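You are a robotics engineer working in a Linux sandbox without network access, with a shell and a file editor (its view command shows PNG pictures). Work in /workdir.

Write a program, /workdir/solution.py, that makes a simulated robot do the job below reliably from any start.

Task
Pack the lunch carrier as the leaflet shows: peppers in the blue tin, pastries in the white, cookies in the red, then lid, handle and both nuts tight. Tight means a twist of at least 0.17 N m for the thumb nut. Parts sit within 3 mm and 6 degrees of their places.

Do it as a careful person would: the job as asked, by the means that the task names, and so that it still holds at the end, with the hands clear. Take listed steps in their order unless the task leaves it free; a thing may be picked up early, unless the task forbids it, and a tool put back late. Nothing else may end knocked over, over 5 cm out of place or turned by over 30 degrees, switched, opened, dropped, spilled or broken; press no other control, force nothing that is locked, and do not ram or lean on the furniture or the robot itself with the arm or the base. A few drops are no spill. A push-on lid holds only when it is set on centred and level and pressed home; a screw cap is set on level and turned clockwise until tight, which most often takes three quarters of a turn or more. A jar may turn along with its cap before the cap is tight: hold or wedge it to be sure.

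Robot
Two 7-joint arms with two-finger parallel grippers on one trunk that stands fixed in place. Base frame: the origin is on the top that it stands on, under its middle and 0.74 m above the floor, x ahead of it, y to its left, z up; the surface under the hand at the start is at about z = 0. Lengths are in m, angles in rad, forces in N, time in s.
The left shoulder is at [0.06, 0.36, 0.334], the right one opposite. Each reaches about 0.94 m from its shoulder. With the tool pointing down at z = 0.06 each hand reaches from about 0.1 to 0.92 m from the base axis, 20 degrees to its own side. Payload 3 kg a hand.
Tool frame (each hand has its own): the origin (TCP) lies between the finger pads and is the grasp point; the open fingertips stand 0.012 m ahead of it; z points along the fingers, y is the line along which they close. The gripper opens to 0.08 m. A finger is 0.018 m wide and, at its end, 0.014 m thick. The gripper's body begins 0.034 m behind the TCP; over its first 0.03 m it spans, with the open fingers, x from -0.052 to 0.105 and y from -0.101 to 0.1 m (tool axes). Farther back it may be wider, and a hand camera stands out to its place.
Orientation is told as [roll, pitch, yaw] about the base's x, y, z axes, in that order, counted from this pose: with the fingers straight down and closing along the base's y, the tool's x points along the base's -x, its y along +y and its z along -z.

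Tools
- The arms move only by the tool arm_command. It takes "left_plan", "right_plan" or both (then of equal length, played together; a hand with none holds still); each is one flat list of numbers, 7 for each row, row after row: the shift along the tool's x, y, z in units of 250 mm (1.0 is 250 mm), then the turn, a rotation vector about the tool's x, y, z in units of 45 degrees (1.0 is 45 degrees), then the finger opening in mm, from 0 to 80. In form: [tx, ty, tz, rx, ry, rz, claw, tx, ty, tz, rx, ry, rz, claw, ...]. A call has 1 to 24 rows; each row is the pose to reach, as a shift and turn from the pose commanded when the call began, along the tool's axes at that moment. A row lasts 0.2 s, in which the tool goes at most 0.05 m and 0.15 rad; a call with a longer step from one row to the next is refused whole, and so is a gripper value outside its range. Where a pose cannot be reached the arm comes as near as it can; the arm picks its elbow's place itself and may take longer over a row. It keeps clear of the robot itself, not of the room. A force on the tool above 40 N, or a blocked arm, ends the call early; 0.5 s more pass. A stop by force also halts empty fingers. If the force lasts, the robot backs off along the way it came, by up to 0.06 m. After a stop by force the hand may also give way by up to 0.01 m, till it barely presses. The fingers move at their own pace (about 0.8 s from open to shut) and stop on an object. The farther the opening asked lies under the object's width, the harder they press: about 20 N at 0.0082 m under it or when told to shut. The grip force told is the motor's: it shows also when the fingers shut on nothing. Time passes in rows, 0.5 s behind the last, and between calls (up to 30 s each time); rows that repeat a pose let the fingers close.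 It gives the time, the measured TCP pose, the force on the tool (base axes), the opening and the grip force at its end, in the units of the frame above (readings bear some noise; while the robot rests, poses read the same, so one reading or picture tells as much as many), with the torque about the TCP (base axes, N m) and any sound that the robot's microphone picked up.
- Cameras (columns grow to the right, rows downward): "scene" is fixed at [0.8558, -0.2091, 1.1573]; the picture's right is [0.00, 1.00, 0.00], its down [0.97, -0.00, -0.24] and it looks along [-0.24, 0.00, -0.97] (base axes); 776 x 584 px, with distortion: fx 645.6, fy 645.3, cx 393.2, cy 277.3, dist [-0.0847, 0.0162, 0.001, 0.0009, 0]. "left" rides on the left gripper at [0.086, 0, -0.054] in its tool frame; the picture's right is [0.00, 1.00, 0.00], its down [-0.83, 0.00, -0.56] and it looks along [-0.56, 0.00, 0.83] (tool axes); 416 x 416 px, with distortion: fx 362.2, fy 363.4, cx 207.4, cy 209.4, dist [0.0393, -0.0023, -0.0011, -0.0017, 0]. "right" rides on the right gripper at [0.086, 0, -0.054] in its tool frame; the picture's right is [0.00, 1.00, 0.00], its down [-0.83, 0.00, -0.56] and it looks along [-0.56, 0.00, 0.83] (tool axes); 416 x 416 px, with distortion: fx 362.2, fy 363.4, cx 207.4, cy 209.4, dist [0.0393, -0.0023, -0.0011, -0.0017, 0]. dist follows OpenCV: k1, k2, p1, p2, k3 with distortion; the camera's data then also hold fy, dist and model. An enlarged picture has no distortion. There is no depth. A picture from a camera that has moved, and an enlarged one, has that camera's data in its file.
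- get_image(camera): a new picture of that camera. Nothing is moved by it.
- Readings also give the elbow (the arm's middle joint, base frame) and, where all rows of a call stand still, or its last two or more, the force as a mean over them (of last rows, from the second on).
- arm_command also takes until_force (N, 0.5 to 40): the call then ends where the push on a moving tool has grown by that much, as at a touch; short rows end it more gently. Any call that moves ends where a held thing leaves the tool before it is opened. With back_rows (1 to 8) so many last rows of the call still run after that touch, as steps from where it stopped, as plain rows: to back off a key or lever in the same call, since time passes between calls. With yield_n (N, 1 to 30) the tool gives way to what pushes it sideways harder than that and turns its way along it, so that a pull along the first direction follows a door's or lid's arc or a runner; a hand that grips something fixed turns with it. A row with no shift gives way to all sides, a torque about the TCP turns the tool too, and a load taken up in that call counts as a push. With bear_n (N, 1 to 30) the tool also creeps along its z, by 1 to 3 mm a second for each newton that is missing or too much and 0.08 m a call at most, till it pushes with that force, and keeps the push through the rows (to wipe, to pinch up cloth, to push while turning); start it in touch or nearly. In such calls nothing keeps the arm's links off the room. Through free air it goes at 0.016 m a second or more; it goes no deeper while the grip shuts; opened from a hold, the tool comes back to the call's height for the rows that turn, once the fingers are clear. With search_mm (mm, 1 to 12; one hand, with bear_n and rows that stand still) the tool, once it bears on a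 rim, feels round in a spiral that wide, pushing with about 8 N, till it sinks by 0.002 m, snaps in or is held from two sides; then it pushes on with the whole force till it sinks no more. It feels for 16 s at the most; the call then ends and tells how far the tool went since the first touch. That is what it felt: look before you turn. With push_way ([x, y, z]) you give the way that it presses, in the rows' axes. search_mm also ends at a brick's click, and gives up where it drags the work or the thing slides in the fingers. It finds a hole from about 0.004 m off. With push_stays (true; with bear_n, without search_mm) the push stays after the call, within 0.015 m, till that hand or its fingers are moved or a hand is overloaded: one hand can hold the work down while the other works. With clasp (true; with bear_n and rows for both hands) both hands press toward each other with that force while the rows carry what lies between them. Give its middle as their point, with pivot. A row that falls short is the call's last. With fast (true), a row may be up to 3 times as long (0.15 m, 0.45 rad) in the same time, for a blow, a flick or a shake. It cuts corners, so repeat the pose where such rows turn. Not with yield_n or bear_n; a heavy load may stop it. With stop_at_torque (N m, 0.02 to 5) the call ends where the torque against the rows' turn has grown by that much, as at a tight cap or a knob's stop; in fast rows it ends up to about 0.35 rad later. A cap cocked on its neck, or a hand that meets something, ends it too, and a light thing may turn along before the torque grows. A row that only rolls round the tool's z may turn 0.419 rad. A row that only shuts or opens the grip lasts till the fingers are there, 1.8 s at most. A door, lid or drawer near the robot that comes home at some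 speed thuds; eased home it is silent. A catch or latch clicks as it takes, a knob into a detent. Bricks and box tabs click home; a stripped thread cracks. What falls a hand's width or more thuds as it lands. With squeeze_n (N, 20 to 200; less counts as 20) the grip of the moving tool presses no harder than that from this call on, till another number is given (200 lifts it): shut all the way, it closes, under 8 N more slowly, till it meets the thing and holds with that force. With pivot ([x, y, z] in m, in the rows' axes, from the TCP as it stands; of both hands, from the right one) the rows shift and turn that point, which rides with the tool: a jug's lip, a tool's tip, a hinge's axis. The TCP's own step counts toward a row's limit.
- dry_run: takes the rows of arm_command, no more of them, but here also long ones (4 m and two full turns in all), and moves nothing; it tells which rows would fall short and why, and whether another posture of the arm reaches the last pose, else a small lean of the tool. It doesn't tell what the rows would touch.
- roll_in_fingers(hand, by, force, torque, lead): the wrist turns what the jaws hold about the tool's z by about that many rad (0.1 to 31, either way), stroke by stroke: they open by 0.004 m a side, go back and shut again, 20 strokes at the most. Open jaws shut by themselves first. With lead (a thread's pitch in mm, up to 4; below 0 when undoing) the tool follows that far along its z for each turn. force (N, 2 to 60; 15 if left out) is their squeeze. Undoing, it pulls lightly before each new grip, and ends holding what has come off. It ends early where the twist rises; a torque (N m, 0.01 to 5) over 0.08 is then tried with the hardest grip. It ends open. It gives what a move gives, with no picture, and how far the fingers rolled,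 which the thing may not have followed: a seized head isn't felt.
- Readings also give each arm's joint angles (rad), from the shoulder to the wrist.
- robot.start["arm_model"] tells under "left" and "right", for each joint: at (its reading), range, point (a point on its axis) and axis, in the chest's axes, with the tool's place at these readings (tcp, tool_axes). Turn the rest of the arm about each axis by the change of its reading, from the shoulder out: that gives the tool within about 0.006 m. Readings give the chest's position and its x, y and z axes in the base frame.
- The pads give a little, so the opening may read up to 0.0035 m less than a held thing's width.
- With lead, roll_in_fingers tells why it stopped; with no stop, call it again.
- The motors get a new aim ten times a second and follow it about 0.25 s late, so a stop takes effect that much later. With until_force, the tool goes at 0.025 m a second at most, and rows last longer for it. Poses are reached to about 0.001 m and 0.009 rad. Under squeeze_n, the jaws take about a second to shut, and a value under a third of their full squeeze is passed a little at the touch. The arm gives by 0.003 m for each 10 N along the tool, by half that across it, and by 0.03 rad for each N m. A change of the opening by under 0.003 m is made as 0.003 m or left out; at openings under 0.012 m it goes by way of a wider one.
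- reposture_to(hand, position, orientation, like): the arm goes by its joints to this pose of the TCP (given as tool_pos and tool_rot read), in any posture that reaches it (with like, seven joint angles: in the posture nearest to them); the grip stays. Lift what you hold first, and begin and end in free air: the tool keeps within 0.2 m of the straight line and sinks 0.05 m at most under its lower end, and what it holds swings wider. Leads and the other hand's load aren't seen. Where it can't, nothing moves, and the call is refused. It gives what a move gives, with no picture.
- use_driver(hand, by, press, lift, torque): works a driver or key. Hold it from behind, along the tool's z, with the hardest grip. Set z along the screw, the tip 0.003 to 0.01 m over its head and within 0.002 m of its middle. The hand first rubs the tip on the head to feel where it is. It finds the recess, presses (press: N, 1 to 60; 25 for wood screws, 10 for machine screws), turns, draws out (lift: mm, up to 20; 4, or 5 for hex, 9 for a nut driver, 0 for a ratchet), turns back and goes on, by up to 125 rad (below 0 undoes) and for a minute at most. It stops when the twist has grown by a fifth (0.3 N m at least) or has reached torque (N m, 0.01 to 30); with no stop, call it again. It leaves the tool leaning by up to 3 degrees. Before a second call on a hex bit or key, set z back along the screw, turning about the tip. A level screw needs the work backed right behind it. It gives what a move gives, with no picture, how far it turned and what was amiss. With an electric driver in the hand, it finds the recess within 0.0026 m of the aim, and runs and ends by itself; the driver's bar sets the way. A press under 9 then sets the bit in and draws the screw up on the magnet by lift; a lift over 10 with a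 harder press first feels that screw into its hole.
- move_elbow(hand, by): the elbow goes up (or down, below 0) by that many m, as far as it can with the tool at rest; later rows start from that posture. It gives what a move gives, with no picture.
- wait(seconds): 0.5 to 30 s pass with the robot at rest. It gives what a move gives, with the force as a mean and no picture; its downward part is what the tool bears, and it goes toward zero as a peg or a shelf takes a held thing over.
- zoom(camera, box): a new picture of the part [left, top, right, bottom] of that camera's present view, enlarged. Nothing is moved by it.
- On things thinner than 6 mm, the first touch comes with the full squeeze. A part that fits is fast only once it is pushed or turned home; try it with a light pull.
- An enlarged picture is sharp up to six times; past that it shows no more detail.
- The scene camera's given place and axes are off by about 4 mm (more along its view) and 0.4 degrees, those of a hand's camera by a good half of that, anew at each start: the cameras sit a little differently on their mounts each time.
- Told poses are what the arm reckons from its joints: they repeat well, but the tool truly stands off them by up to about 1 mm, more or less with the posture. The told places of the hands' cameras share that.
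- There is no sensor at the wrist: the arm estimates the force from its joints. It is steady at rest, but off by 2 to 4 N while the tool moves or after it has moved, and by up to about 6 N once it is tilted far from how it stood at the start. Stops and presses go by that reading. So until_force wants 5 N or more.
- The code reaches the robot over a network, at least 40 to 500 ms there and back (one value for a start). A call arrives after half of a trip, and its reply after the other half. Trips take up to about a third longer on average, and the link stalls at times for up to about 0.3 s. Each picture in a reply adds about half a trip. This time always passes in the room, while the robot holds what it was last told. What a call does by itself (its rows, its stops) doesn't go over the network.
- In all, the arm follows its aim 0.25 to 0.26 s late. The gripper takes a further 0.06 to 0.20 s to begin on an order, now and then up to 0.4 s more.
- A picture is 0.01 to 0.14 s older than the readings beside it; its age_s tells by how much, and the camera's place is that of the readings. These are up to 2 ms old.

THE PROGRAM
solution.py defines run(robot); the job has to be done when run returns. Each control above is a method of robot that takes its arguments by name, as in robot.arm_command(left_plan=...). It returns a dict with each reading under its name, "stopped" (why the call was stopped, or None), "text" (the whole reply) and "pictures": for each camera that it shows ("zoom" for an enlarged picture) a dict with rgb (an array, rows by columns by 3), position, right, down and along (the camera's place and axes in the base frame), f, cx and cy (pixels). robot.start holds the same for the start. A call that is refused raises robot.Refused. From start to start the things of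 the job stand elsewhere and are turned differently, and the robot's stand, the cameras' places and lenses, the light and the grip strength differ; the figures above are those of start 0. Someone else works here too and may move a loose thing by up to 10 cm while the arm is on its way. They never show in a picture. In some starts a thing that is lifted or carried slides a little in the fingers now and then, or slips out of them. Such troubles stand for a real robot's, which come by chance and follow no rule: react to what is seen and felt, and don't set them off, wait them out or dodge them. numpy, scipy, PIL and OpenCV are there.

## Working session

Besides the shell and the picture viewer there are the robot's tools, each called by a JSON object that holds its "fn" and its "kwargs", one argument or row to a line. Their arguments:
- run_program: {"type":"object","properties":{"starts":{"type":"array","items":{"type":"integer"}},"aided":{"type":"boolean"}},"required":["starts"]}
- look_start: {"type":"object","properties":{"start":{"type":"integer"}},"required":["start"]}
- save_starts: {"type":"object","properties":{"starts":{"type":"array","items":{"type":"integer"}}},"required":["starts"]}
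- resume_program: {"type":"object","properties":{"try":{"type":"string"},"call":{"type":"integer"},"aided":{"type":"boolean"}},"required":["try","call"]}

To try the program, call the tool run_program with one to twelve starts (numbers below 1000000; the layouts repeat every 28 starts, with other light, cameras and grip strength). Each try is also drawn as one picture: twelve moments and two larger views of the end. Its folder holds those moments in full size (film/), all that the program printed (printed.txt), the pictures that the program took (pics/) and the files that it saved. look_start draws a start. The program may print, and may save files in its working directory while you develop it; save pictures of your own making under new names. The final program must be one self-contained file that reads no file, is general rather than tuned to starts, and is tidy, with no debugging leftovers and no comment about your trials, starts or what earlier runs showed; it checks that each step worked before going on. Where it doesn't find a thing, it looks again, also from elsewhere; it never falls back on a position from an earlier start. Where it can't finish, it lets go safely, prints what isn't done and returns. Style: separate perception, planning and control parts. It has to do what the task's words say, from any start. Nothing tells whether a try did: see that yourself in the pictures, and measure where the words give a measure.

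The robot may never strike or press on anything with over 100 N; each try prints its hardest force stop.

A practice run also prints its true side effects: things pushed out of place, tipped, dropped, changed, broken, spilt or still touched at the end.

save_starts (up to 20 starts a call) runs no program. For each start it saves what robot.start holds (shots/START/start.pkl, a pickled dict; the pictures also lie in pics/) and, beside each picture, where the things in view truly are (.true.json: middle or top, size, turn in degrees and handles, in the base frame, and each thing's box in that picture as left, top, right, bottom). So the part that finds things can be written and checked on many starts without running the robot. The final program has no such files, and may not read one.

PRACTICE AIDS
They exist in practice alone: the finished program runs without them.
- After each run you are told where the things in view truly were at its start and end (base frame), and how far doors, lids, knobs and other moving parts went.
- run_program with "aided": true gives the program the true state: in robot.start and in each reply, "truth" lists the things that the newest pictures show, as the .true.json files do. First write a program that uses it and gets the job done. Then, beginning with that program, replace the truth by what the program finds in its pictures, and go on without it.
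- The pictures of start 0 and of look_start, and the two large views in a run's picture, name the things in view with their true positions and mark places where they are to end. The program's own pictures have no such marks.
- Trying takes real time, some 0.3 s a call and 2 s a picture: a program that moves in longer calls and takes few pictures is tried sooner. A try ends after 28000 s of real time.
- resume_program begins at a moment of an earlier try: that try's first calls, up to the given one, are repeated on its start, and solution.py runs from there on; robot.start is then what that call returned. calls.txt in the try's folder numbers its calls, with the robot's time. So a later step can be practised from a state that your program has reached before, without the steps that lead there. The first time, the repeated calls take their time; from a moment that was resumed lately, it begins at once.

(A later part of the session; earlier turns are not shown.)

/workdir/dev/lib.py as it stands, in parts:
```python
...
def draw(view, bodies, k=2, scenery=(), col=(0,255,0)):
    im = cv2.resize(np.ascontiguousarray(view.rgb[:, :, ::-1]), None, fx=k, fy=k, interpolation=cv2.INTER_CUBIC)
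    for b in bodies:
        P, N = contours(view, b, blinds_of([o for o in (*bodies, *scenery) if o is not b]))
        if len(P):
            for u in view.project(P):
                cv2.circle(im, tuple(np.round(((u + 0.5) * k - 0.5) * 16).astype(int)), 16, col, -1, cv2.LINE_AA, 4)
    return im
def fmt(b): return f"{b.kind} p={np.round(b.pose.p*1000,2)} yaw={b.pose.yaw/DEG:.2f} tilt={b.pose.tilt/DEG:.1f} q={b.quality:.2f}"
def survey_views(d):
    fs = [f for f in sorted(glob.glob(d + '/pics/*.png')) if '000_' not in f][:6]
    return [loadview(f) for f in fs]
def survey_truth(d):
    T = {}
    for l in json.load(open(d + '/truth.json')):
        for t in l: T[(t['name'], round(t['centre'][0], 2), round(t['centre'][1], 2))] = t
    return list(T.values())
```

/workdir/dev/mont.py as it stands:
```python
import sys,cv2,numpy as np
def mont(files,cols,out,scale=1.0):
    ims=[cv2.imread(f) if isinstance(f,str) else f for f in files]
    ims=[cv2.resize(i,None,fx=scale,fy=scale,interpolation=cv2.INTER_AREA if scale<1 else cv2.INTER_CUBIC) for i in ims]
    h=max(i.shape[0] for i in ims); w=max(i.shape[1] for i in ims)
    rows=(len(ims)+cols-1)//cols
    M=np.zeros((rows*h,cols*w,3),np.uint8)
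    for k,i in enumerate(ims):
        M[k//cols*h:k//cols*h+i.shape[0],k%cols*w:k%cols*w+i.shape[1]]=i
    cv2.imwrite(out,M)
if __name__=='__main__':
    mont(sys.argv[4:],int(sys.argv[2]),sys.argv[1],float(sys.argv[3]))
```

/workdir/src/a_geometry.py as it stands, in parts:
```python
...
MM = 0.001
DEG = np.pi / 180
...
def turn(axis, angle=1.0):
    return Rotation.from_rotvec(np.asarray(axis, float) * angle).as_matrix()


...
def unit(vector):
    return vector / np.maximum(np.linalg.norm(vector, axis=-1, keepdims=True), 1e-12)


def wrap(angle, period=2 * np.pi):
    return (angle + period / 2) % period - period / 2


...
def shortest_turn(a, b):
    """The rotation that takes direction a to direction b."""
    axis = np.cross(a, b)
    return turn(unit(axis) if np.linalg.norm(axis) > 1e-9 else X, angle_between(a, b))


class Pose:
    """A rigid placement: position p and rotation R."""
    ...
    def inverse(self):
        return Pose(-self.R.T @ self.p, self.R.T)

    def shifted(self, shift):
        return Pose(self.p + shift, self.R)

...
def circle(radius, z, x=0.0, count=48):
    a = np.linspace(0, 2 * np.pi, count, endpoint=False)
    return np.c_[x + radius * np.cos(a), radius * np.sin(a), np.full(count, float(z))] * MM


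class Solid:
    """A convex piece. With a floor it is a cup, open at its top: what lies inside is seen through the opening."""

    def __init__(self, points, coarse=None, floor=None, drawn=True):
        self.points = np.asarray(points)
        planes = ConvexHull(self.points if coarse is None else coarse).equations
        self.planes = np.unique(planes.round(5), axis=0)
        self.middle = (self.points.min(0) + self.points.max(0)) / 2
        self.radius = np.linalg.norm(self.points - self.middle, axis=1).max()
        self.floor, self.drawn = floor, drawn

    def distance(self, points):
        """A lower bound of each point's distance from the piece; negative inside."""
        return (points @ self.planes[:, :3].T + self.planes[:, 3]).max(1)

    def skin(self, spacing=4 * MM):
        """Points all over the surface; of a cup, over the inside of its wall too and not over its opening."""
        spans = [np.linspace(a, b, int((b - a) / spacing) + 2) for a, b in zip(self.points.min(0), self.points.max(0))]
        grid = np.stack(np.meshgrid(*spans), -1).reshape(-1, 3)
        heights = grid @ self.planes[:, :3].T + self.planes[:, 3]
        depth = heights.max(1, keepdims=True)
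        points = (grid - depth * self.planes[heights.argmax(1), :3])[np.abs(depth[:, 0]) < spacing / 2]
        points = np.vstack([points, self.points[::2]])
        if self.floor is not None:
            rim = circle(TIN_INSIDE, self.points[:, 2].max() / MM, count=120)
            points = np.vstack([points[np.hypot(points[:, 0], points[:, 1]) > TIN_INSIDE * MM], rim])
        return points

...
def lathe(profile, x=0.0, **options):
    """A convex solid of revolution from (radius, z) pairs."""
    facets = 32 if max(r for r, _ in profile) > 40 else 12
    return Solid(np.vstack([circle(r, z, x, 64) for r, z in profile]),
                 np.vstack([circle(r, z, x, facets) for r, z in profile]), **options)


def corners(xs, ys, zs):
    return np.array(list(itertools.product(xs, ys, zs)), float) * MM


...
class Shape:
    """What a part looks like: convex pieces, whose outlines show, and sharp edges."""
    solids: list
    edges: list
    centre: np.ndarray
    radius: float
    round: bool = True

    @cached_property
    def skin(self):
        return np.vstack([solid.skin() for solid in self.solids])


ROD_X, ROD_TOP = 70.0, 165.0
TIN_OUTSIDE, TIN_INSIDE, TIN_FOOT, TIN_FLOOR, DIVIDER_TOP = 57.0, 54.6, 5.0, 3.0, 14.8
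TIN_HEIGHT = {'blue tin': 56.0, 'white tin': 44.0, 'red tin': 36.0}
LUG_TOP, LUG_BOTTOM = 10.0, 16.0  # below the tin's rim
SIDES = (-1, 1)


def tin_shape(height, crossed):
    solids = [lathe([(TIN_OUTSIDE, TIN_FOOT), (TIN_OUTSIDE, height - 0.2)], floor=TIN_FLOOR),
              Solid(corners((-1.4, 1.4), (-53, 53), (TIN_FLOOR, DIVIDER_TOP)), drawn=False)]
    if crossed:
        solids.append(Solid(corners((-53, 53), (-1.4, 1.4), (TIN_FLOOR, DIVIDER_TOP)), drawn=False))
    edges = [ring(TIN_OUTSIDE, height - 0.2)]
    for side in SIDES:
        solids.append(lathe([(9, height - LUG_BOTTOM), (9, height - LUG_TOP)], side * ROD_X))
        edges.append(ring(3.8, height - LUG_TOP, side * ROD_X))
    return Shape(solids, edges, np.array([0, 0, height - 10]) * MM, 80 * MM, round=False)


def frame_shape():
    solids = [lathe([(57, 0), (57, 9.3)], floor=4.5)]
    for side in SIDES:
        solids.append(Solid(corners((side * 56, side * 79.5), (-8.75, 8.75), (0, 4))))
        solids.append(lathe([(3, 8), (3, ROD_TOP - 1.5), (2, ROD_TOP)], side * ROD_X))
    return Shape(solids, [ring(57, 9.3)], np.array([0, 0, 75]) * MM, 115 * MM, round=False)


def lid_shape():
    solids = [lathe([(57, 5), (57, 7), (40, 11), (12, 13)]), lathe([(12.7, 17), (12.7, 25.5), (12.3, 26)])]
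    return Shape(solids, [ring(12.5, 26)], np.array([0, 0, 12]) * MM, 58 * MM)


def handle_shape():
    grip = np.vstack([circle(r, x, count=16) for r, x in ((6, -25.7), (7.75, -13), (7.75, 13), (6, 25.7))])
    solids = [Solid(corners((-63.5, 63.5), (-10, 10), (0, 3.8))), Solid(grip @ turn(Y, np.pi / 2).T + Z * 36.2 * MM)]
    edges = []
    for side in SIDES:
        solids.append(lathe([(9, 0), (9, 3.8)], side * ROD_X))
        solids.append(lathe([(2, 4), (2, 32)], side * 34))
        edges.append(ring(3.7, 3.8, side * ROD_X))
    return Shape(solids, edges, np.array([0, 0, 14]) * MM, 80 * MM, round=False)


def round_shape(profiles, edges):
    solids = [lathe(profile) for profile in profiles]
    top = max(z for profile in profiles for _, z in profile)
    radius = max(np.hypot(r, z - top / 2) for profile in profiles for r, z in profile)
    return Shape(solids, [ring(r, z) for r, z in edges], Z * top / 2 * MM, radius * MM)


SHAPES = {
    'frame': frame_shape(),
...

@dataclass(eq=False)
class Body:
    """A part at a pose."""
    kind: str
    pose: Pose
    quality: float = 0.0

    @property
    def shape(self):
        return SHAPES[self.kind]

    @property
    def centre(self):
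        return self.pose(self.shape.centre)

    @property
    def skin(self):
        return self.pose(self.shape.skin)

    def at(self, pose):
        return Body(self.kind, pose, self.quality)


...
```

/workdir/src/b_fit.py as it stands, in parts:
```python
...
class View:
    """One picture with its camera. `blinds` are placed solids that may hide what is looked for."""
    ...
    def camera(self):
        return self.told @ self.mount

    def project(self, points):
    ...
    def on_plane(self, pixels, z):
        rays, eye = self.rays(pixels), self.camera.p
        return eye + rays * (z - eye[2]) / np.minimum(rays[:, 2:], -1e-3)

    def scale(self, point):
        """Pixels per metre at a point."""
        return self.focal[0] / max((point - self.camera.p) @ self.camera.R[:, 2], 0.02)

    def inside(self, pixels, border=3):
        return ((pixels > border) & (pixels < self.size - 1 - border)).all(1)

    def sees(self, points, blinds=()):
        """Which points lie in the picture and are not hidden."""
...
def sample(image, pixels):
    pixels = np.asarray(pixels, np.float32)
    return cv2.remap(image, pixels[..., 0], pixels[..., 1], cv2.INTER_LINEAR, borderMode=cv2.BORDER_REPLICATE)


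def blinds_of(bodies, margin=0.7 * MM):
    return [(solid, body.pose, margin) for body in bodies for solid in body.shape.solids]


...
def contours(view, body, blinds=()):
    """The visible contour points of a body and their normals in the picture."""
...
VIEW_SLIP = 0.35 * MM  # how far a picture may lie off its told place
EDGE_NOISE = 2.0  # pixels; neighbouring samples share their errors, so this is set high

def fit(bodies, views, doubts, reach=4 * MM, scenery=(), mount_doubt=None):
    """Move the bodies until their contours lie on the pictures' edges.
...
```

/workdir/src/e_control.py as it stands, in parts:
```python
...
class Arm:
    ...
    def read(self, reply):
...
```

```bash
cd /workdir && python3 - <<'E'
import re
s=open('src/a_geometry.py').read()
s=s.replace('''    def __init__(self, points, coarse=None, floor=None, drawn=True):''','''    def __init__(self, points, coarse=None, floor=None, drawn=True, paint=None):''')
s=s.replace("self.floor, self.drawn = floor, drawn","self.floor, self.drawn, self.paint = floor, drawn, paint")
s=s.replace('''    def skin(self, spacing=4 * MM):
        """Points all over the surface; of a cup, over the inside of its wall too and not over its opening."""
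''','''    @cached_property
    def skin(self):
        """Points all over the surface; of a cup, round the inside of its rim too and not over its opening."""
        spacing = 4 * MM if self.radius < 0.1 else 12 * MM
''')
s=s.replace("np.vstack([solid.skin() for solid in self.solids])","np.vstack([solid.skin for solid in self.solids])")
s=s.replace('''def tin_shape(height, crossed):
    solids = [lathe([(TIN_OUTSIDE, TIN_FOOT), (TIN_OUTSIDE, height - 0.2)], floor=TIN_FLOOR),''','''def tin_shape(height, crossed, paint):
    solids = [lathe([(TIN_OUTSIDE, TIN_FOOT), (TIN_OUTSIDE, height - 0.2)], floor=TIN_FLOOR, paint=paint),''')
s=s.replace("solids = [lathe([(57, 0), (57, 9.3)], floor=4.5)]","solids = [lathe([(57, 0), (57, 9.3)], floor=4.5, paint='pale')]")
s=s.replace('''    solids = [lathe([(57, 5), (57, 7), (40, 11), (12, 13)]), lathe([(12.7, 17), (12.7, 25.5), (12.3, 26)])]''','''    solids = [lathe([(57, 5), (57, 7), (40, 11), (12, 13)], paint='red'),
              lathe([(12.7, 17), (12.7, 25.5), (12.3, 26)], paint='steel')]''')
s=s.replace('''    solids = [Solid(corners((-63.5, 63.5), (-10, 10), (0, 3.8))), Solid(grip @ turn(Y, np.pi / 2).T + Z * 36.2 * MM)]''','''    solids = [Solid(corners((-63.5, 63.5), (-10, 10), (0, 3.8)), paint='steel'),
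              Solid(grip @ turn(Y, np.pi / 2).T + Z * 36.2 * MM, paint='wood')]''')
s=s.replace('''def round_shape(profiles, edges):
    solids = [lathe(profile) for profile in profiles]
''','''def round_shape(profiles, paints, edges=()):
    solids = [lathe(profile, paint=paint) for profile, paint in zip(profiles, paints)]
''')
a=s.index("SHAPES = {"); b=s.index("@dataclass(eq=False)")
s=s[:a]+'''def block_shape(points):
    solid = Solid(points, paint='pale')
    return Shape([solid], [], solid.middle, solid.radius, round=False)


MAT_TOP = 8.0
SHAPES = {
    'frame': frame_shape(),
    'lid': lid_shape(),
    'handle': handle_shape(),
    'blue tin': tin_shape(TIN_HEIGHT['blue tin'], True, 'blue'),
    'white tin': tin_shape(TIN_HEIGHT['white tin'], False, 'pale'),
    'red tin': tin_shape(TIN_HEIGHT['red tin'], True, 'red'),
    'pepper': round_shape([[(11, 0), (18.2, 6), (19.6, 27), (15.75, 37)], [(13.6, 37), (12, 40), (4, 41.4)]],
                          ['green', 'red']),
    'pastry': round_shape([[(21, 0), (25, 4.25), (25, 15.5), (22.5, 19), (15, 21.2)]], ['baked']),
    'cookie': round_shape([[(16, 0), (20, 4), (20, 10.5), (16, 16), (6, 19.5)], [(4.5, 19), (4, 21), (1, 22)]],
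                          ['baked', None]),
    'nut': round_shape([[(12.3, 0), (12.3, 12)]], ['brass'], [(12.2, 12), (3.2, 12)]),
    'food mat': block_shape(corners((-150, 150), (-165, 165), (0, MAT_TOP))),
    'tin mat': block_shape(corners((-150, 150), (-185, 185), (0, MAT_TOP))),
    'leaflet': block_shape(np.vstack([corners((0, -226), (-215, 215), (0,)), corners((-113,), (-215, 215), (300,))])),
}


'''+s[b:]
s=s.replace('''    kind: str
    pose: Pose
    quality: float = 0.0

    @property
    def shape(self):
        return SHAPES[self.kind]
''','''    kind: str
    pose: Pose
    quality: float = 0.0
    shape: Shape = None

    def __post_init__(self):
        self.shape = self.shape or SHAPES[self.kind]
''')
s=s.replace("return Body(self.kind, pose, self.quality)","return Body(self.kind, pose, self.quality, self.shape)")
s=s.replace('''    def at(self, pose):
        return Body(''','''    def distance(self, points):
        local = self.pose.inverse()(np.atleast_2d(points))
        return np.min([solid.distance(local) for solid in self.shape.solids], axis=0)

    def at(self, pose):
        return Body(''')
open('src/a_geometry.py','w').write(s)
E
cat > src/c_find.py <<'E'

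# ======================================================================================================
# Perception: finding the parts on the table
# ======================================================================================================

PAINTS = {  # ranges of hue, in degrees, and of saturation
    'blue': (195, 265, 0.2, 1), 'red': (-20, 17, 0.4, 1), 'green': (50, 110, 0.35, 1), 'baked': (17, 52, 0.48, 1),
    'brass': (26, 65, 0.33, 1), 'wood': (5, 40, 0.3, 1), 'pale': (-90, 270, 0, 0.33), 'steel': (-90, 270, 0, 0.38),
}
CELL = 2 * MM
REACH_LOW, REACH_HIGH = np.array([0.1, -0.85]), np.array([0.85, 0.65])  # the part of the table that is searched
OVERHEAD = View({'rgb': np.zeros((700, 700, 3), np.uint8), 'position': 5 * Z, 'right': Y, 'down': X, 'along': -Z,
                 'f': 5000, 'cx': 350, 'cy': 350})


def paint_match(body, views, scenery=()):
    """The share of the body's painted pieces that shows in the right colour; its worst piece counts most."""
    blinds = blinds_of([body], -0.35 * MM) + blinds_of([other for other in scenery if other is not body])
    shares = []
    for solid in (solid for solid in body.shape.solids if solid.paint):
        low, high, dull, vivid = PAINTS[solid.paint]
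        points = body.pose(solid.middle + 0.93 * (solid.skin[::len(solid.skin) // 90 + 1] - solid.middle))
        hits = []
        for view in views:
            seen = points[view.sees(points + unit(view.camera.p - points) * (0.1 * solid.radius + MM), blinds)]
            if len(seen):
                colours = sample(view.rgb, view.project(seen)[None]).astype(np.float32) / 255
                hue, saturation, _ = cv2.cvtColor(colours, cv2.COLOR_RGB2HSV)[0].T
                hits += list(((hue - low) % 360 <= high - low) & (dull <= saturation) & (saturation <= vivid))
        shares.append((sum(hits) + 1) / (len(hits) + 2))
    return (np.mean(shares) + min(shares)) / 2


class Chart:
    """The edges that some views show in level planes, on one grid."""

    def __init__(self, views):
        self.views = views
        seen = np.vstack([view.on_plane(corners((0, 1), (0, 1), (0,))[:, :2] / MM * view.size, 0)[:, :2] for view in views])
        low, high = np.maximum(seen.min(0), REACH_LOW), np.minimum(seen.max(0), REACH_HIGH)
        self.grid = np.stack(np.mgrid[low[0]:high[0]:CELL, low[1]:high[1]:CELL], -1)
        self.fields = {}

    def field(self, z):
        """Each cell's edge as a complex number: its strength, and twice the angle of its normal."""
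        z = round(z / (4 * MM)) * 4 * MM
        if z not in self.fields:
            points = np.c_[self.grid.reshape(-1, 2), np.full(self.grid[..., 0].size, z)]
            total, count = 0j, 0.0
            for view in self.views:
                pixels = view.project(points).reshape(self.grid.shape)
                tones = sample(view.tones, pixels)
                slope = (cv2.Sobel(tones, -1, 0, 1) + 1j * cv2.Sobel(tones, -1, 1, 0)) / 4 / (tones[..., :1] + 50)
                square = (slope ** 2).sum(2)
                free = sample(view.free_area, pixels) > 0
                total, count = total + free * square / (np.abs(square) + 0.11 ** 2), count + free
            self.fields[z] = (total / np.maximum(count, 1.3)).astype(np.complex64)
        return self.fields[z]

    def response(self, body):
        """How well the outline of a body that stands at the origin matches, for each shift of it."""
        points, normals = contours(OVERHEAD, body)
        field = self.field(np.median(points[:, 2]))
        cells = np.round(points[:, :2] / CELL).astype(int)
        half = np.abs(cells).max()
        kernel = np.zeros((2 * half + 1,) * 2, np.complex64)
        np.add.at(kernel, tuple((cells + half).T), (normals[:, 1] + 1j * normals[:, 0]) ** 2 / len(points))
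        return sum(cv2.filter2D(part(field), -1, part(kernel), borderType=cv2.BORDER_CONSTANT) for part in (np.real, np.imag))

    def spots(self, sketches, count):
        """The best places for any of the sketches. Each comes as its sketches, the best first, set down there."""
        responses = np.array([self.response(sketch) for sketch in sketches])
        best = responses.max(0)
        peaks = np.argwhere((best == cv2.dilate(best, np.ones((15, 15)))) & (best > 0.12))
        for row, column in peaks[np.argsort(-best[tuple(peaks.T)])[:count]]:
            shift = np.r_[self.grid[row, column], 0]
            yield [sketches[k].at(sketches[k].pose.shifted(shift)) for k in np.argsort(-responses[:, row, column])]


def rest_height(body, mats):
    """How far the body must rise to rest on the table and the mats."""
    points = np.vstack([body.skin, body.pose(circle(body.shape.foot, 0))])
    ground = np.zeros(len(points))
    for mat in mats:
        ground[mat.distance(np.c_[points[:, :2], np.full(len(points), MM)]) < 0] = MAT_TOP * MM
    return (ground - points[:, 2]).max()


def at_rest(body, mats):
    """The body as it would lie at its place: upright things stand flat, or tip over a mat's edge."""
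    def dropped(rotation):
        trial = body.at(Pose(body.centre - rotation @ body.shape.centre, rotation))
        return trial.at(trial.pose.shifted(Z * rest_height(trial, mats)))

    if body.pose.tilt > 50 * DEG:
        return dropped(body.pose.R)
    rested = dropped(shortest_turn(body.pose.R[:, 2], Z) @ body.pose.R)
    for mat in mats:
        local = mat.pose.inverse()(body.centre)
        beyond = np.abs(local[:2]) - mat.shape.solids[0].points.max(0)[:2]
        if 0 < beyond.max() < body.shape.radius:
            edge = np.cross(Z, mat.pose.R[:, beyond.argmax()] * np.sign(local[beyond.argmax()]))
            leaning = [dropped(turn(edge, angle) @ rested.pose.R) for angle in np.arange(0, 40, 1.5) * DEG]
            rested = min(leaning, key=lambda trial: trial.centre[2])
    return rested


def refit(body, views, mats, scenery=(), reach=6 * MM):
    """The body, fitted to the views as a thing that lies on the table. Its quality covers edges and colours."""
    for span in (reach, 2.5 * MM):
        body = at_rest(body, mats)
        sway = 0.01 if body.pose.tilt < 0.5 * DEG else min(0.15, 3 * MM / body.shape.radius)
        fit([body], views, [(20 * MM, 20 * MM, 0.3 * MM + sway * 8 * MM, sway, sway, 0.4)], span, scenery)
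    body.quality *= min(1, paint_match(body, views, scenery) / 0.7)
    return body


def attitudes(kind):
    """The ways in which a part may lie on the table."""
    def spun(first, last, step, tipped=np.eye(3)):
        return [turn(Z, yaw * DEG) @ tipped for yaw in np.arange(first, last, step)]

    if kind in FIXTURES:
        return spun(-14, 15, 2)
    if kind == 'pepper':
        return spun(0, 1, 1) + spun(0, 360, 30, turn(Y, 86 * DEG))
    if kind == 'handle':
        return spun(0, 180, 5) + spun(0, 360, 5, turn(X, 94 * DEG))
    return spun(0, 1, 1) if SHAPES[kind].round else spun(0, 180, 7.5)


def seeing(views, body):
    return [view for view in views if view.sees(body.skin[::25]).mean() > (0.1 if body.kind in FIXTURES else 0.5)]


def candidates(chart, model, count, mats):
    """Fitted guesses of where things like the model lie."""
    sketches = []
    for rotation in attitudes(model.kind):
        sketch = model.at(Pose(-rotation @ model.shape.centre, rotation))
        raised = 0 if model.kind in (*FIXTURES, 'frame') else MAT_TOP / 2 * MM
        sketches.append(sketch.at(sketch.pose.shifted(Z * (rest_height(sketch, []) + raised))))
    found = []
    for guesses in chart.spots(sketches, 2 * count + 8):
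        views = seeing(chart.views, guesses[0])
        matches = [paint_match(guess, views) for guess in guesses[:13 if model.kind == 'pepper' else 2]]
        order = np.argsort(matches)[::-1] if model.kind == 'pepper' else range(len(matches))
        if views and max(matches) > 0.35:
            ground = [] if model.kind in FIXTURES else mats
            found.append(max((refit(guesses[k], views, ground) for k in order[:3]), key=lambda body: body.quality))
            if sum(body.quality > SURE for body in found) > count:
                break
    return found


def overlap(a, b):
    return min(a.distance(b.centre)[0], b.distance(a.centre)[0]) < 0 or np.linalg.norm(a.centre - b.centre) < 20 * MM


def find(views, wanted, mats=(), known=()):
    """Bodies for the wanted models, each given with its count. Where guesses compete, the better one wins."""
    chart, found = Chart(views), []
    guesses = [(body, count) for model, count in wanted if count for body in candidates(chart, model, count, mats)]
    for body, count in sorted(guesses, key=lambda guess: -guess[0].quality):
        free = not any(overlap(body, other) for other in (*known, *found))
        if free and body.quality > PRESENT and sum(other.kind == body.kind for other in found) < count:
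            found.append(body)
    return found
E
python3 - <<'E'
s=open('/workdir/src/a_geometry.py').read()
s=s.replace('''    round: bool = True

''','''    round: bool = True
    foot: float = 0.0  # the radius, in millimetres, of a base that is not drawn

''')
s=s.replace("np.array([0, 0, height - 10]) * MM, 80 * MM, round=False)","np.array([0, 0, height - 10]) * MM, 80 * MM, round=False, foot=53)")
s=s.replace("np.array([0, 0, 12]) * MM, 58 * MM)","np.array([0, 0, 12]) * MM, 58 * MM, foot=53)")
s=s.replace('''

@dataclass(eq=False)''','''FIXTURES = ('food mat', 'tin mat', 'leaflet')


@dataclass(eq=False)''').replace("}\nFIXTURES","}\nFIXTURES").replace("}FIXTURES","}\nFIXTURES")
open('/workdir/src/a_geometry.py','w').write(s)
s=open('/workdir/src/b_fit.py').read()
s=s.replace('''    def inside(self, pixels''','''    @cached_property
    def free_area(self):
        """A mask of the picture without its border and its blinds."""
        mask = np.pad(np.ones(self.size[::-1] - 6, np.uint8), 3)
        for solid, pose, _ in self.blinds:
            if self.camera.inverse()(pose(solid.points))[:, 2].min() > 0.01:
                hull = cv2.convexHull(self.project(pose(solid.points)).astype(np.int32))
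                cv2.fillConvexPoly(mask, hull, 0)
        return cv2.erode(mask, np.ones((9, 9)))

    def inside(self, pixels''')
s=s.replace("EDGE_NOISE = 2.0","PRESENT, SURE = 0.38, 0.6  # qualities of a fit\nEDGE_NOISE = 2.0")
open('/workdir/src/b_fit.py','w').write(s)
E
cat > dev/t7.py <<'E'
from lib import *
KIND = {'carrier frame':'frame','blue food tin':'blue tin','white food tin':'white tin','red food tin':'red tin','stuffed pepper':'pepper','coiled pastry':'pastry','syrup cookie':'cookie','carrier lid':'lid','carrier handle':'handle','thumb nut':'nut'}
COUNTS={'frame':1,'blue tin':1,'white tin':1,'red tin':1,'lid':1,'handle':1,'pepper':4,'pastry':2,'cookie':4,'nut':2}
ims=[]
for s in sys.argv[1:]:
    d=f'runs/013_start{s}'; V=survey_views(d); t0=time.process_time()
    fx=find(V,[(Body(k,Pose()),1) for k in FIXTURES]); t1=time.process_time()
    mats=[b for b in fx if 'mat' in b.kind]
    B=find(V,[(Body(k,Pose()),n) for k,n in COUNTS.items()],mats); t2=time.process_time()
    print('start',s,f'{t1-t0:.1f} {t2-t1:.1f}s',[f'{b.kind} {b.pose.p[:2].round(3)} {b.pose.yaw/DEG:.0f} q{b.quality:.2f}' for b in fx])
    line=[]
    for t in survey_truth(d):
        k=KIND[t['name']]; c=np.array(t['centre'])
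        def mid(b):
            P=np.vstack([b.shape.skin,[[0,0,0]]]); return b.pose((P.min(0)+P.max(0))/2)
        cand=[b for b in B if b.kind==k]
        if not cand: line.append(f'{k} MISSING'); continue
        b=min(cand,key=lambda b:np.linalg.norm(mid(b)-c)); e=np.linalg.norm(mid(b)-c)/MM
        dy=0 if b.shape.round or t['tilt']>50 else wrap(b.pose.yaw/DEG-t['yaw'],180)
        bad=e>5 or abs(dy)>4 or abs(b.pose.tilt/DEG-t['tilt'])>8
        line.append(f"{'!!' if bad else ''}{k[:4]} {e:.0f}/q{b.quality*100:.0f}"+(f" y{dy:.0f}" if abs(dy)>2 else '')+(f" t{b.pose.tilt/DEG:.0f}({t['tilt']})" if t['tilt']>2 or b.pose.tilt>3*DEG else ''))
    print('   ',', '.join(line)); print('    nuts',[f'{b.pose.p.round(3)} t{b.pose.tilt/DEG:.0f} q{b.quality:.2f}' for b in B if b.kind=='nut'])
    ims.append(draw(V[0],B+fx,1))
mont(ims,4,'v/m.png',0.9)
E
python3 dev/t7.py 0 1 8 10
```

```text
start 0 8.5 23.5s ['food mat [0.52  0.101] 1 q0.75', 'tin mat [ 0.517 -0.477] 0 q0.59']
    fram 3/q72, blue 4/q68, whit 4/q70, red  4/q77, pepp 1/q58 t85(86), pepp 2/q64, pepp 1/q73, !!pepp 109/q73 t0(86), past 1/q90, !!past 5/q67, cook 2/q76, cook 1/q85, cook 1/q86, cook 2/q87, lid 4/q87, hand 2/q72
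    nuts ['[0.58  0.137 0.008] t0 q0.81', '[0.608 0.27  0.006] t35 q0.79']
start 1 8.8 22.9s ['food mat [0.52  0.099] -0 q0.69', 'tin mat [ 0.507 -0.47 ] -4 q0.63', 'leaflet [0.336 0.08 ] 3 q0.55']
    fram 3/q68, blue 4/q70, whit 3/q75, red  3/q76, pepp 2/q57 t86(86), !!pepp 112/q52 t0(86), pepp 2/q52, pepp 3/q63, past 2/q75, past 3/q73, cook 2/q77, cook 2/q78, cook 2/q81, cook 3/q82, lid 4/q91, hand 2/q70
    nuts ['[ 0.451  0.283 -0.   ] t0 q0.83', '[0.562 0.132 0.008] t0 q0.73']
start 8 8.3 21.8s ['food mat [0.519 0.098] 0 q0.71', 'tin mat [ 0.527 -0.478] -1 q0.52', 'leaflet [0.315 0.112] -2 q0.47']
    fram 2/q57, blue 1/q58, !!whit 1/q43 y36, red  1/q68, pepp 2/q61 t85(86), !!pepp 82/q62 t0(86), pepp 3/q62, pepp 3/q62, past 3/q90, past 4/q79, cook 3/q42, cook 3/q53, cook 3/q83, cook 3/q78, lid 2/q84, hand 3/q61
    nuts ['[ 0.474  0.28  -0.   ] t0 q0.80', '[0.58  0.25  0.008] t0 q0.78']
start 10 7.5 19.7s ['food mat [0.517 0.198] 0 q0.71', 'tin mat [ 0.519 -0.376] -0 q0.55']
    fram 3/q67, blue 3/q68, whit 1/q69, red  1/q75, pepp 2/q60, pepp 2/q62, pepp 2/q69, pepp 3/q68, past 3/q77, past 3/q79, !!cook 5/q72, cook 3/q82, cook 3/q82, cook 3/q78, lid 1/q89, handle MISSING
    nuts ['[ 0.64   0.388 -0.   ] t0 q0.77', '[0.411 0.376 0.   ] t0 q0.64']
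```

```bash
cd /workdir && cat > dev/t8.py <<'E'
from lib import *
import cProfile,pstats
V=survey_views('runs/013_start10'); ch=Chart(V)
mats=[Body('food mat',Pose((0.517,0.198,0)))]
pr=cProfile.Profile(); pr.enable()
for b in candidates(ch,Body('handle',Pose()),1,mats): print(fmt(b), paint_match(b,seeing(V,b)))
V=survey_views('runs/013_start0'); ch=Chart(V)
mats=[Body('food mat',Pose((0.52,0.101,0)))]
for b in candidates(ch,Body('pepper',Pose()),4,mats): print(fmt(b), paint_match(b,seeing(V,b)))
pr.disable(); pstats.Stats(pr).sort_stats('cumtime').print_stats(18)
f=ch.field(0.024); im=np.clip(np.abs(f)*255,0,255).astype(np.uint8)
r=ch.response(Body('pepper',Pose((0,0,0.004))))
cv2.imwrite('v/m.png',np.vstack([im,np.clip(r*400,0,255).astype(np.uint8)]))
E
python3 dev/t8.py 2>&1 | grep -v '^$' | cut -c1-150
```

```text
handle p=[511.04 357.02  17.86] yaw=174.06 tilt=91.8 q=0.18 0.8828291961203354
handle p=[552.25 366.87  10.37] yaw=179.58 tilt=93.4 q=0.16 0.4033560959360426
handle p=[483.76 366.69  10.07] yaw=-179.43 tilt=92.3 q=0.18 0.42238615814565184
handle p=[558.    30.52  19.93] yaw=-176.99 tilt=94.3 q=0.18 0.4868055555555555
handle p=[460.11 364.17  18.34] yaw=179.85 tilt=92.8 q=0.16 0.384411474601348
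handle p=[483.05  33.91  22.64] yaw=-179.81 tilt=104.7 q=0.28 0.7223788427976909
handle p=[464.76  29.84  19.32] yaw=-179.50 tilt=92.0 q=0.13 0.3639194139194139
pepper p=[560.72 189.04   7.97] yaw=0.03 tilt=0.1 q=0.73 0.6769351772956675
pepper p=[562.54 -60.18   7.76] yaw=-0.08 tilt=0.1 q=0.64 0.6725494209849106
pepper p=[639.87 -77.    16.66] yaw=-95.30 tilt=84.8 q=0.58 0.6713194240376139
         3365257 function calls (3358689 primitive calls) in 11.197 seconds
   Ordered by: cumulative time
   List reduced from 359 to 18 due to restriction <18>
   ncalls  tottime  percall  cumtime  percall filename:lineno(function)
        2    0.005    0.002   10.989    5.494 /workdir/src/c_find.py:136(candidates)
       28    0.008    0.000    5.941    0.212 /workdir/src/c_find.py:70(spots)
      121    0.013    0.000    5.775    0.048 /workdir/src/c_find.py:60(response)
     1141    0.058    0.000    3.793    0.003 {built-in method builtins.sum}
      363    0.004    0.000    3.662    0.010 /workdir/src/c_find.py:68(<genexpr>)
      242    3.657    0.015    3.657    0.015 {filter2D}
  6596/66    0.003    0.000    3.175    0.048 {built-in method builtins.max}
       33    0.000    0.000    3.175    0.096 /workdir/src/c_find.py:150(<genexpr>)
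       23    0.001    0.000    3.175    0.138 /workdir/src/c_find.py:108(refit)
       46    0.202    0.004    2.952    0.064 /workdir/src/b_fit.py:131(fit)
     2321    0.091    0.000    2.776    0.001 /workdir/src/b_fit.py:62(sees)
    15338    0.531    0.000    2.161    0.000 /workdir/src/a_geometry.py:126(hides)
      609    0.038    0.000    2.060    0.003 /workdir/src/b_fit.py:95(contours)
      261    0.070    0.000    2.020    0.008 /workdir/src/c_find.py:16(paint_match)
     9780    0.953    0.000    1.694    0.000 /workdir/src/b_fit.py:26(project)
      121    0.489    0.004    1.545    0.013 /workdir/src/c_find.py:44(field)
     2738    0.154    0.000    0.835    0.000 /workdir/src/b_fit.py:81(outline)
```

View /workdir/v/m.png

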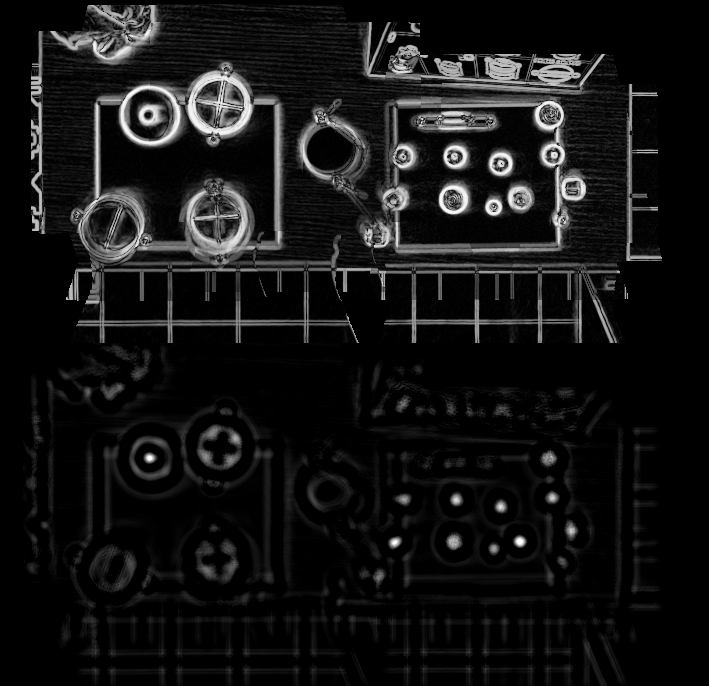

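```bash
cd /workdir && cat > dev/t6b.py <<'E'
from lib import *
def hsv(px):
    h=cv2.cvtColor(px[None].astype(np.float32)/255,cv2.COLOR_RGB2HSV)[0]; h[:,0]=wrap(h[:,0]-120,360)+120; return h
for s in (0,1,8,10,11,12,14,15,18,22,25,27):
    d=f'runs/013_start{s}'; V=survey_views(d)
    t=[t for t in survey_truth(d) if 'handle' in t['name']]
    if not t or t[0]['tilt']>5: continue
    t=t[0]; P=Pose((*t['centre'][:2],0.008),turn(Z,t['yaw']*DEG))(np.c_[np.linspace(-20,20,20),np.zeros(20),np.full(20,37)]*MM)
    print(s,[np.median(hsv(sample(v.rgb,v.project(P)[None])[0]),0).round(2).tolist() for v in V if v.sees(P).all()])
E
python3 dev/t6b.py | sed 's/\(\.[0-9][0-9]\)[0-9]*/\1/g'
```

```text
0 [[20.64, 0.44, 0.41], [20.77, 0.46, 0.43], [21.23, 0.46, 0.46]]
1 [[22.38, 0.44, 0.61], [22.39, 0.44, 0.63]]
8 [[24.62, 0.51, 0.67], [24.89, 0.56, 0.87]]
10 [[22.17, 0.46, 0.40], [20.93, 0.5, 0.34], [22.92, 0.56, 0.31]]
11 [[22.70, 0.43, 0.70], [22.68, 0.44, 0.54]]
12 [[22.76, 0.46, 0.36], [21.5, 0.49, 0.49], [22.29, 0.47, 0.46]]
14 [[25.62, 0.5, 0.37], [25.5, 0.40, 0.38]]
15 [[21.68, 0.44, 0.5], [21.38, 0.43, 0.50]]
18 [[24.40, 0.41, 0.54], [24.62, 0.43, 0.61]]
25 [[21.0, 0.40, 0.56], [21.13, 0.37, 0.56]]
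27 [[23.89, 0.46, 0.5], [23.5, 0.47, 0.49]]
```

```bash
cd /workdir && python3 - <<'E'
s=open('src/c_find.py').read()
a=s.index("def paint_match"); b=s.index("def rest_height")
s=s[:a]+'''def has_paint(colours, paint):
    low, high, dull, vivid = PAINTS[paint]
    hue, saturation, _ = cv2.split(cv2.cvtColor(colours.astype(np.float32) / 255, cv2.COLOR_RGB2HSV))
    return ((hue - low) % 360 <= high - low) & (dull <= saturation) & (saturation <= vivid)


def paint_match(body, views, scenery=()):
    """The share of the body's painted pieces that shows in the right colour; its worst piece counts most."""
    blinds = blinds_of([body], -0.35 * MM) + blinds_of([other for other in scenery if other is not body])
    shares = []
    for solid in (solid for solid in body.shape.solids if solid.paint):
        points = body.pose(solid.middle + 0.93 * (solid.skin[::len(solid.skin) // 90 + 1] - solid.middle))
        hits = []
        for view in views:
            seen = points[view.sees(points + unit(view.camera.p - points) * (0.1 * solid.radius + MM), blinds)]
            if len(seen):
                hits += list(has_paint(sample(view.rgb, view.project(seen)[None]), solid.paint)[0])
        shares.append((sum(hits) + 1) / (len(hits) + 2))
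    return (np.mean(shares) + min(shares)) / 2


class Chart:
    """What some views show in level planes, on one grid."""

    def __init__(self, views):
        self.views = views
        seen = np.vstack([view.on_plane(view.size * [(0, 0), (0, 1), (1, 0), (1, 1)], 0)[:, :2] for view in views])
        low, high = np.maximum(seen.min(0), REACH_LOW), np.minimum(seen.max(0), REACH_HIGH)
        self.grid = np.stack(np.mgrid[low[0]:high[0]:CELL, low[1]:high[1]:CELL], -1)
        self.layers = {}

    def layer(self, z):
        """Each cell's edge, as its strength and twice the angle of its normal, and its colour in each view."""
        z = round(z / (4 * MM)) * 4 * MM
        if z not in self.layers:
            points = np.c_[self.grid.reshape(-1, 2), np.full(self.grid[..., 0].size, z)]
            edges, count, colours = 0j, 0.0, []
            for view in self.views:
                pixels = view.project(points).reshape(self.grid.shape)
                tones, free = sample(view.tones, pixels), sample(view.free_area, pixels) > 0
                slope = (cv2.Sobel(tones, -1, 0, 1) + 1j * cv2.Sobel(tones, -1, 1, 0)) / 4 / (tones[..., :1] + 50)
                square = (slope ** 2).sum(2)
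                edges, count = edges + free * square / (np.abs(square) + 0.11 ** 2), count + free
                colours.append((sample(view.rgb, pixels), free))
            self.layers[z] = (edges / np.maximum(count, 1.3)).astype(np.complex64), colours
        return self.layers[z]

    def response(self, body):
        """How well the outline of a body that stands at the origin matches, for each shift of it."""
        points, normals = contours(OVERHEAD, body)
        height = np.median(points[:, 2])
        level = np.abs(points[:, 2] - height) < 18 * MM
        phases = (normals[level, 1] + 1j * normals[level, 0]) ** 2
        weights = 1 / (np.abs(phases[:, None] - phases) < 0.8).sum(1)  # so that no plain straight edge matches well
        cells = np.round(points[level, :2] / CELL).astype(int)
        half = np.abs(cells).max()
        kernel = np.zeros((2 * half + 1,) * 2, np.complex64)
        np.add.at(kernel, tuple((cells + half).T), phases * weights / weights.sum())
        edges = self.layer(height)[0]
        return sum(cv2.filter2D(part(edges), -1, part(kernel), borderType=cv2.BORDER_CONSTANT) for part in (np.real, np.imag))

    def painted(self, body):
        """The cells round which the body's main colour shows."""
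        solid = body.shape.solids[0]
        colours = self.layer(np.median(contours(OVERHEAD, body)[0][:, 2]))[1]
        shown = np.any([has_paint(colour, solid.paint) & free for colour, free in colours], axis=0)
        return cv2.blur(shown.astype(np.float32), (int(solid.radius / CELL) + 1,) * 2) > 0.15

    def spots(self, sketches, count):
        """The best places for any of the sketches. Each comes as its sketches, the best first, set down there."""
        responses = np.array([self.response(sketch) for sketch in sketches])
        best = responses.max(0)
        peaks = np.argwhere((best == cv2.dilate(best, np.ones((15, 15)))) & (best > 0.1) & self.painted(sketches[0]))
        for row, column in peaks[np.argsort(-best[tuple(peaks.T)])[:count]]:
            shift = np.r_[self.grid[row, column], 0]
            yield [sketches[k].at(sketches[k].pose.shifted(shift)) for k in np.argsort(-responses[:, row, column])]


'''+s[b:]
open('src/c_find.py','w').write(s)
E
python3 dev/t7.py 0 1 8 10 11 12 > v/a.txt & python3 dev/t7.py 14 15 18 22 25 27 > v/b.txt; wait; cat v/a.txt v/b.txt
```

```text
start 0 8.6 24.7s ['food mat [0.52  0.101] 1 q0.75', 'tin mat [ 0.517 -0.477] 0 q0.59']
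    fram 3/q72, blue 4/q68, whit 4/q70, red  4/q77, pepp 1/q58 t85(86), pepp 2/q64, pepp 1/q73, pepp 1/q64 t83(86), past 1/q90, !!past 5/q67, cook 2/q76, cook 1/q85, cook 1/q86, cook 2/q86, lid 4/q87, hand 2/q72
    nuts ['[0.58  0.137 0.008] t0 q0.81', '[0.608 0.27  0.006] t35 q0.79']
start 1 7.8 24.1s ['food mat [0.52  0.099] -0 q0.69', 'tin mat [ 0.507 -0.47 ] -4 q0.63']
    fram 3/q68, blue 4/q70, whit 3/q75, red  3/q76, pepp 2/q57 t86(86), !!pepp 112/q52 t0(86), pepp 2/q52, pepp 3/q63, past 2/q75, past 3/q73, cook 2/q77, cook 2/q78, cook 2/q81, cook 3/q82, lid 4/q89, hand 2/q70
    nuts ['[ 0.451  0.283 -0.   ] t0 q0.83', '[0.562 0.132 0.008] t0 q0.73']
start 8 9.6 24.1s ['food mat [0.519 0.098] 0 q0.71', 'tin mat [ 0.527 -0.478] -1 q0.52']
    fram 2/q57, blue 1/q58, !!whit 1/q43 y36, red  1/q68, !!pepp 224/q62 t0(86), !!pepp 82/q62 t0(86), pepp 3/q62, pepp 3/q62, past 3/q90, past 4/q79, cook 3/q42, cook 3/q53, cook 3/q83, cook 3/q78, lid 2/q84, hand 3/q61
    nuts ['[ 0.474  0.28  -0.   ] t0 q0.80', '[0.58  0.25  0.008] t0 q0.78']
start 10 8.0 23.0s ['food mat [0.517 0.198] 0 q0.71', 'tin mat [ 0.519 -0.376] -0 q0.55']
    fram 3/q67, blue 3/q68, !!whit 1/q54 y59, red  1/q75, !!pepp 108/q62, pepp 2/q62, pepp 2/q69, pepp 3/q68, past 3/q77, past 3/q79, !!cook 5/q72, cook 3/q82, cook 3/q82, cook 3/q78, lid 1/q89, handle MISSING
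    nuts ['[ 0.64   0.388 -0.   ] t0 q0.77', '[0.411 0.376 0.   ] t0 q0.64']
start 11 8.8 23.9s ['food mat [0.518 0.097] -0 q0.71', 'tin mat [ 0.519 -0.48 ] -3 q0.63']
    fram 4/q70, !!blue 5/q60, whit 4/q59, red  2/q72, pepp 4/q60, pepp 4/q52, !!pepp 210/q47 t0(86), !!pepp 3/q47 t0(14), past 4/q79, past 3/q69, !!cook 9/q55, !!cook 8/q48, cook 2/q84 t18(17), !!cook 8/q39, lid 3/q88, !!hand 10/q45
    nuts ['[0.636 0.129 0.008] t0 q0.63', '[0.565 0.148 0.008] t0 q0.62']
start 12 9.7 24.7s ['food mat [0.519 0.101] 0 q0.70', 'tin mat [ 0.518 -0.477] 0 q0.56']
    fram 3/q68, blue 2/q71, !!whit 2/q55 y6, red  4/q76, pepp 4/q62, pepp 3/q57, pepp 3/q51, !!pepp 3/q58 t0(10), past 2/q82, past 2/q77, cook 2/q77, cook 2/q78, cook 3/q84 t28(25), cook 1/q81, lid 5/q85, hand 2/q69
    nuts ['[ 0.478  0.285 -0.   ] t0 q0.85', '[0.576 0.182 0.008] t0 q0.83']
start 14 7.0 21.6s ['food mat [0.523 0.101] 0 q0.76', 'tin mat [ 0.522 -0.502] 6 q0.75']
    fram 1/q72, blue 1/q67, !!whit 2/q48 y-58, red  3/q71, pepp 2/q61, pepp 2/q67, pepp 2/q40 t83(86), !!pepp 68/q40 t83(86), past 2/q89, past 2/q79, cook 2/q67, cook 2/q79, cook 2/q83, cook 2/q81, lid 3/q87, hand 3/q69
    nuts ['[0.65  0.115 0.008] t0 q0.82', '[0.494 0.205 0.008] t0 q0.80']
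start 15 8.9 22.8s ['food mat [0.527 0.102] 1 q0.74', 'tin mat [ 0.52  -0.476] 0 q0.60']
    fram 1/q73, blue 1/q73, whit 1/q62, red  2/q77 t10(9), pepp 2/q66, pepp 2/q65, !!pepp 107/q70, pepp 2/q70, past 1/q91, past 1/q82, cook 1/q83, cook 2/q83, cook 2/q86, cook 2/q87, lid 2/q87, hand 2/q71
    nuts ['[0.392 0.17  0.008] t0 q0.77', '[0.395 0.233 0.001] t0 q0.60']
start 18 8.1 24.6s ['food mat [0.52 0.1 ] -0 q0.78', 'tin mat [ 0.51  -0.472] 4 q0.61', 'leaflet [0.312 0.092] 6 q0.42']
    fram 2/q70, blue 3/q69, !!whit 3/q54 y-31, red  2/q76, !!pepp 170/q65 t0(86), pepp 1/q78, pepp 1/q65, pepp 1/q69, past 1/q81, past 1/q81, cook 1/q69, cook 0/q77, !!cook 4/q63 t0(15), cook 1/q78, lid 2/q87, hand 1/q69
    nuts ['[0.528 0.219 0.008] t0 q0.79', '[0.412 0.171 0.008] t0 q0.70']
start 22 7.7 21.0s ['food mat [0.526 0.101] 5 q0.80', 'tin mat [ 0.51  -0.506] -3 q0.64']
    fram 1/q65, blue 2/q62, whit 1/q63, red  2/q69, pepp 2/q68, pepp 2/q67, pepp 2/q59, pepp 1/q75, past 1/q76, past 2/q82, cook 1/q73, cook 2/q81, cook 2/q83 t13(9), cook 2/q87, lid 1/q87, hand 2/q62 t93(94)
    nuts ['[0.508 0.225 0.008] t0 q0.81', '[0.642 0.161 0.008] t0 q0.78']
start 25 9.8 23.6s ['food mat [0.52  0.101] 0 q0.69', 'tin mat [ 0.517 -0.476] 0 q0.60']
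    fram 3/q69, blue 3/q66, !!whit 3/q52 y11, red  5/q77 t10(8), pepp 2/q54, pepp 2/q55, pepp 1/q52, pepp 1/q59, past 1/q78, past 1/q73, cook 1/q68, cook 0/q76, cook 1/q85 t20(17), cook 2/q78 t15(14), lid 4/q87, hand 0/q67
    nuts ['[0.558 0.254 0.008] t0 q0.77', '[0.537 0.18  0.008] t0 q0.69']
start 27 7.4 25.5s ['food mat [0.519 0.103] -0 q0.78', 'tin mat [ 0.497 -0.494] 0 q0.60']
    fram 3/q73, blue 3/q73, whit 3/q73, red  3/q76 t9(5), pepp 4/q60, pepp 3/q55 t82(86), !!pepp 135/q61, pepp 3/q61, past 3/q79, past 3/q84, cook 4/q68, cook 4/q78, cook 3/q82, cook 4/q82 t16(15), lid 4/q89, hand 4/q70
    nuts ['[0.393 0.189 0.008] t0 q0.79', '[0.631 0.086 0.008] t0 q0.78']
```

```bash
cd /workdir && cat > dev/t8.py <<'E'
from lib import *
ims=[]
def crop(v,b,bs,r=0.045):
    c=v.project(b)[0]; h=int(r*v.scale(b)); im=draw(v,bs,3)
    return cv2.resize(cv2.getRectSubPix(im,(6*h,6*h),tuple((c*3+1).astype(float))),(200,200))
for s,kind,c in ((1,'pepper',(0.703,0.042,0.02)),(8,'pepper',(0.664,-0.1,0.02)),(15,'pepper',(0.556,0.287,0.02)),(14,'pepper',(0.618,0.297,0.02)),(10,'handle',(0.385,0.136,0.02))):
    V=survey_views(f'runs/013_start{s}'); ch=Chart(V); c=np.array(c)
    mats=[b for b in find(V,[(Body('food mat',Pose()),1)])]
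    sk=[]
    m=Body(kind,Pose())
    for rotation in attitudes(kind):
        k=m.at(Pose(-rotation@m.shape.centre,rotation)); sk.append(k.at(k.pose.shifted(Z*(rest_height(k,[])+0.004))))
    R=np.array([ch.response(k) for k in sk]); i,j=np.unravel_index(np.linalg.norm(ch.grid-c[:2],axis=2).argmin(),ch.grid.shape[:2])
    print(s,'resp',R[:,i-4:i+5,j-4:j+5].max((1,2)).round(2)[:36],'max',R.max(),'painted',ch.painted(sk[0])[i,j])
    got=[]
    for n,g in enumerate(ch.spots(sk,30)):
        if np.linalg.norm(g[0].centre-c)<0.025:
            vs=seeing(V,g[0]); print('  rank',n,g[0].centre,len(vs),np.round([paint_match(x,vs) for x in g[:13]],2))
            got=[refit(x,vs,mats) for x in g[:4]]
            for b in got: print('    ',fmt(b),round(paint_match(b,vs),2))
    row=[crop(v,c,got[:1],0.045 if kind=='pepper' else 0.1) for v in V[::2]]
    ims+=row
mont(ims,6,'v/m.png',1.0)
E
python3 dev/t8.py
```

```text
1 resp [0.58 0.56 0.49 0.5  0.54 0.53 0.55 0.66 0.55 0.48 0.57 0.49 0.44] max 0.81558883 painted True
  rank 2 [0.6985 0.04   0.0233] 2 [0.22 0.22 0.23 0.35 0.22 0.23 0.23 0.28 0.19 0.33 0.22 0.23 0.21]
     pepper p=[719.12  40.09  15.67] yaw=-178.45 tilt=79.9 q=0.21 0.24
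     pepper p=[699.79  39.56  -0.04] yaw=0.05 tilt=0.0 q=0.16 0.22
     pepper p=[698.8   19.77  20.85] yaw=86.26 tilt=93.3 q=0.17 0.23
     pepper p=[680.01  39.46  16.59] yaw=0.39 tilt=83.7 q=0.40 0.36
8 resp [0.38 0.46 0.47 0.5  0.53 0.49 0.53 0.5  0.49 0.47 0.54 0.45 0.42] max 0.77067196 painted True
  rank 3 [ 0.6628 -0.102   0.0233] 3 [0.73 0.19 0.18 0.18 0.19 0.18 0.23 0.18 0.24 0.56 0.24 0.41 0.19]
     pepper p=[663.87 -81.05  16.31] yaw=-93.74 tilt=78.5 q=0.56 0.63
     pepper p=[ 662.96 -120.23   16.89] yaw=90.48 tilt=81.1 q=0.15 0.2
     pepper p=[ 658.91 -118.77   25.57] yaw=78.02 tilt=105.1 q=0.16 0.19
     pepper p=[ 674.38 -116.81   18.53] yaw=129.53 tilt=86.6 q=0.10 0.18
15 resp [0.82 0.61 0.6  0.66 0.64 0.58 0.62 0.65 0.55 0.62 0.64 0.52 0.59] max 0.82478666 painted True
14 resp [0.51 0.66 0.56 0.6  0.73 0.53 0.57 0.67 0.54 0.58 0.67 0.5  0.56] max 0.75170076 painted True
  rank 2 [0.6197 0.2978 0.0233] 2 [0.29 0.18 0.25 0.24 0.21 0.21 0.24 0.22 0.18 0.19 0.22 0.22 0.21]
     pepper p=[619.1  276.56  17.05] yaw=89.38 tilt=83.0 q=0.28 0.33
     pepper p=[616.96 315.58  23.42] yaw=-83.69 tilt=99.7 q=0.19 0.24
     pepper p=[618.67 276.51  16.95] yaw=87.78 tilt=83.3 q=0.27 0.31
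     pepper p=[596.63 295.93  19.76] yaw=0.21 tilt=90.9 q=0.21 0.25
10 resp [ 0.04  0.04  0.02  0.04  0.03 -0.    0.    0.   -0.    0.01  0.01  0.04  0.03  0.03  0.04  0.07  0.08  0.09  0.08  0.14  0.19  0.24  0.28  0.18  0.2   0.08  0.07  0.07
  0.06  0.05  0.04  0.04  0.04  0.03  0.01  0.04] max 0.33147338 painted True
  rank 24 [0.3814 0.134  0.018 ] 3 [0.85 0.84 0.86 0.88 0.15 0.23 0.77 0.84 0.21 0.16 0.78 0.67 0.54]
     handle p=[379.45 133.77   1.18] yaw=108.05 tilt=0.2 q=0.52 0.85
     handle p=[380.94 134.59   0.48] yaw=107.68 tilt=0.3 q=0.46 0.75
     handle p=[396.53 138.21   9.02] yaw=-72.02 tilt=89.6 q=0.28 0.84
     handle p=[396.31 138.51   8.95] yaw=-71.70 tilt=89.4 q=0.29 0.83
```

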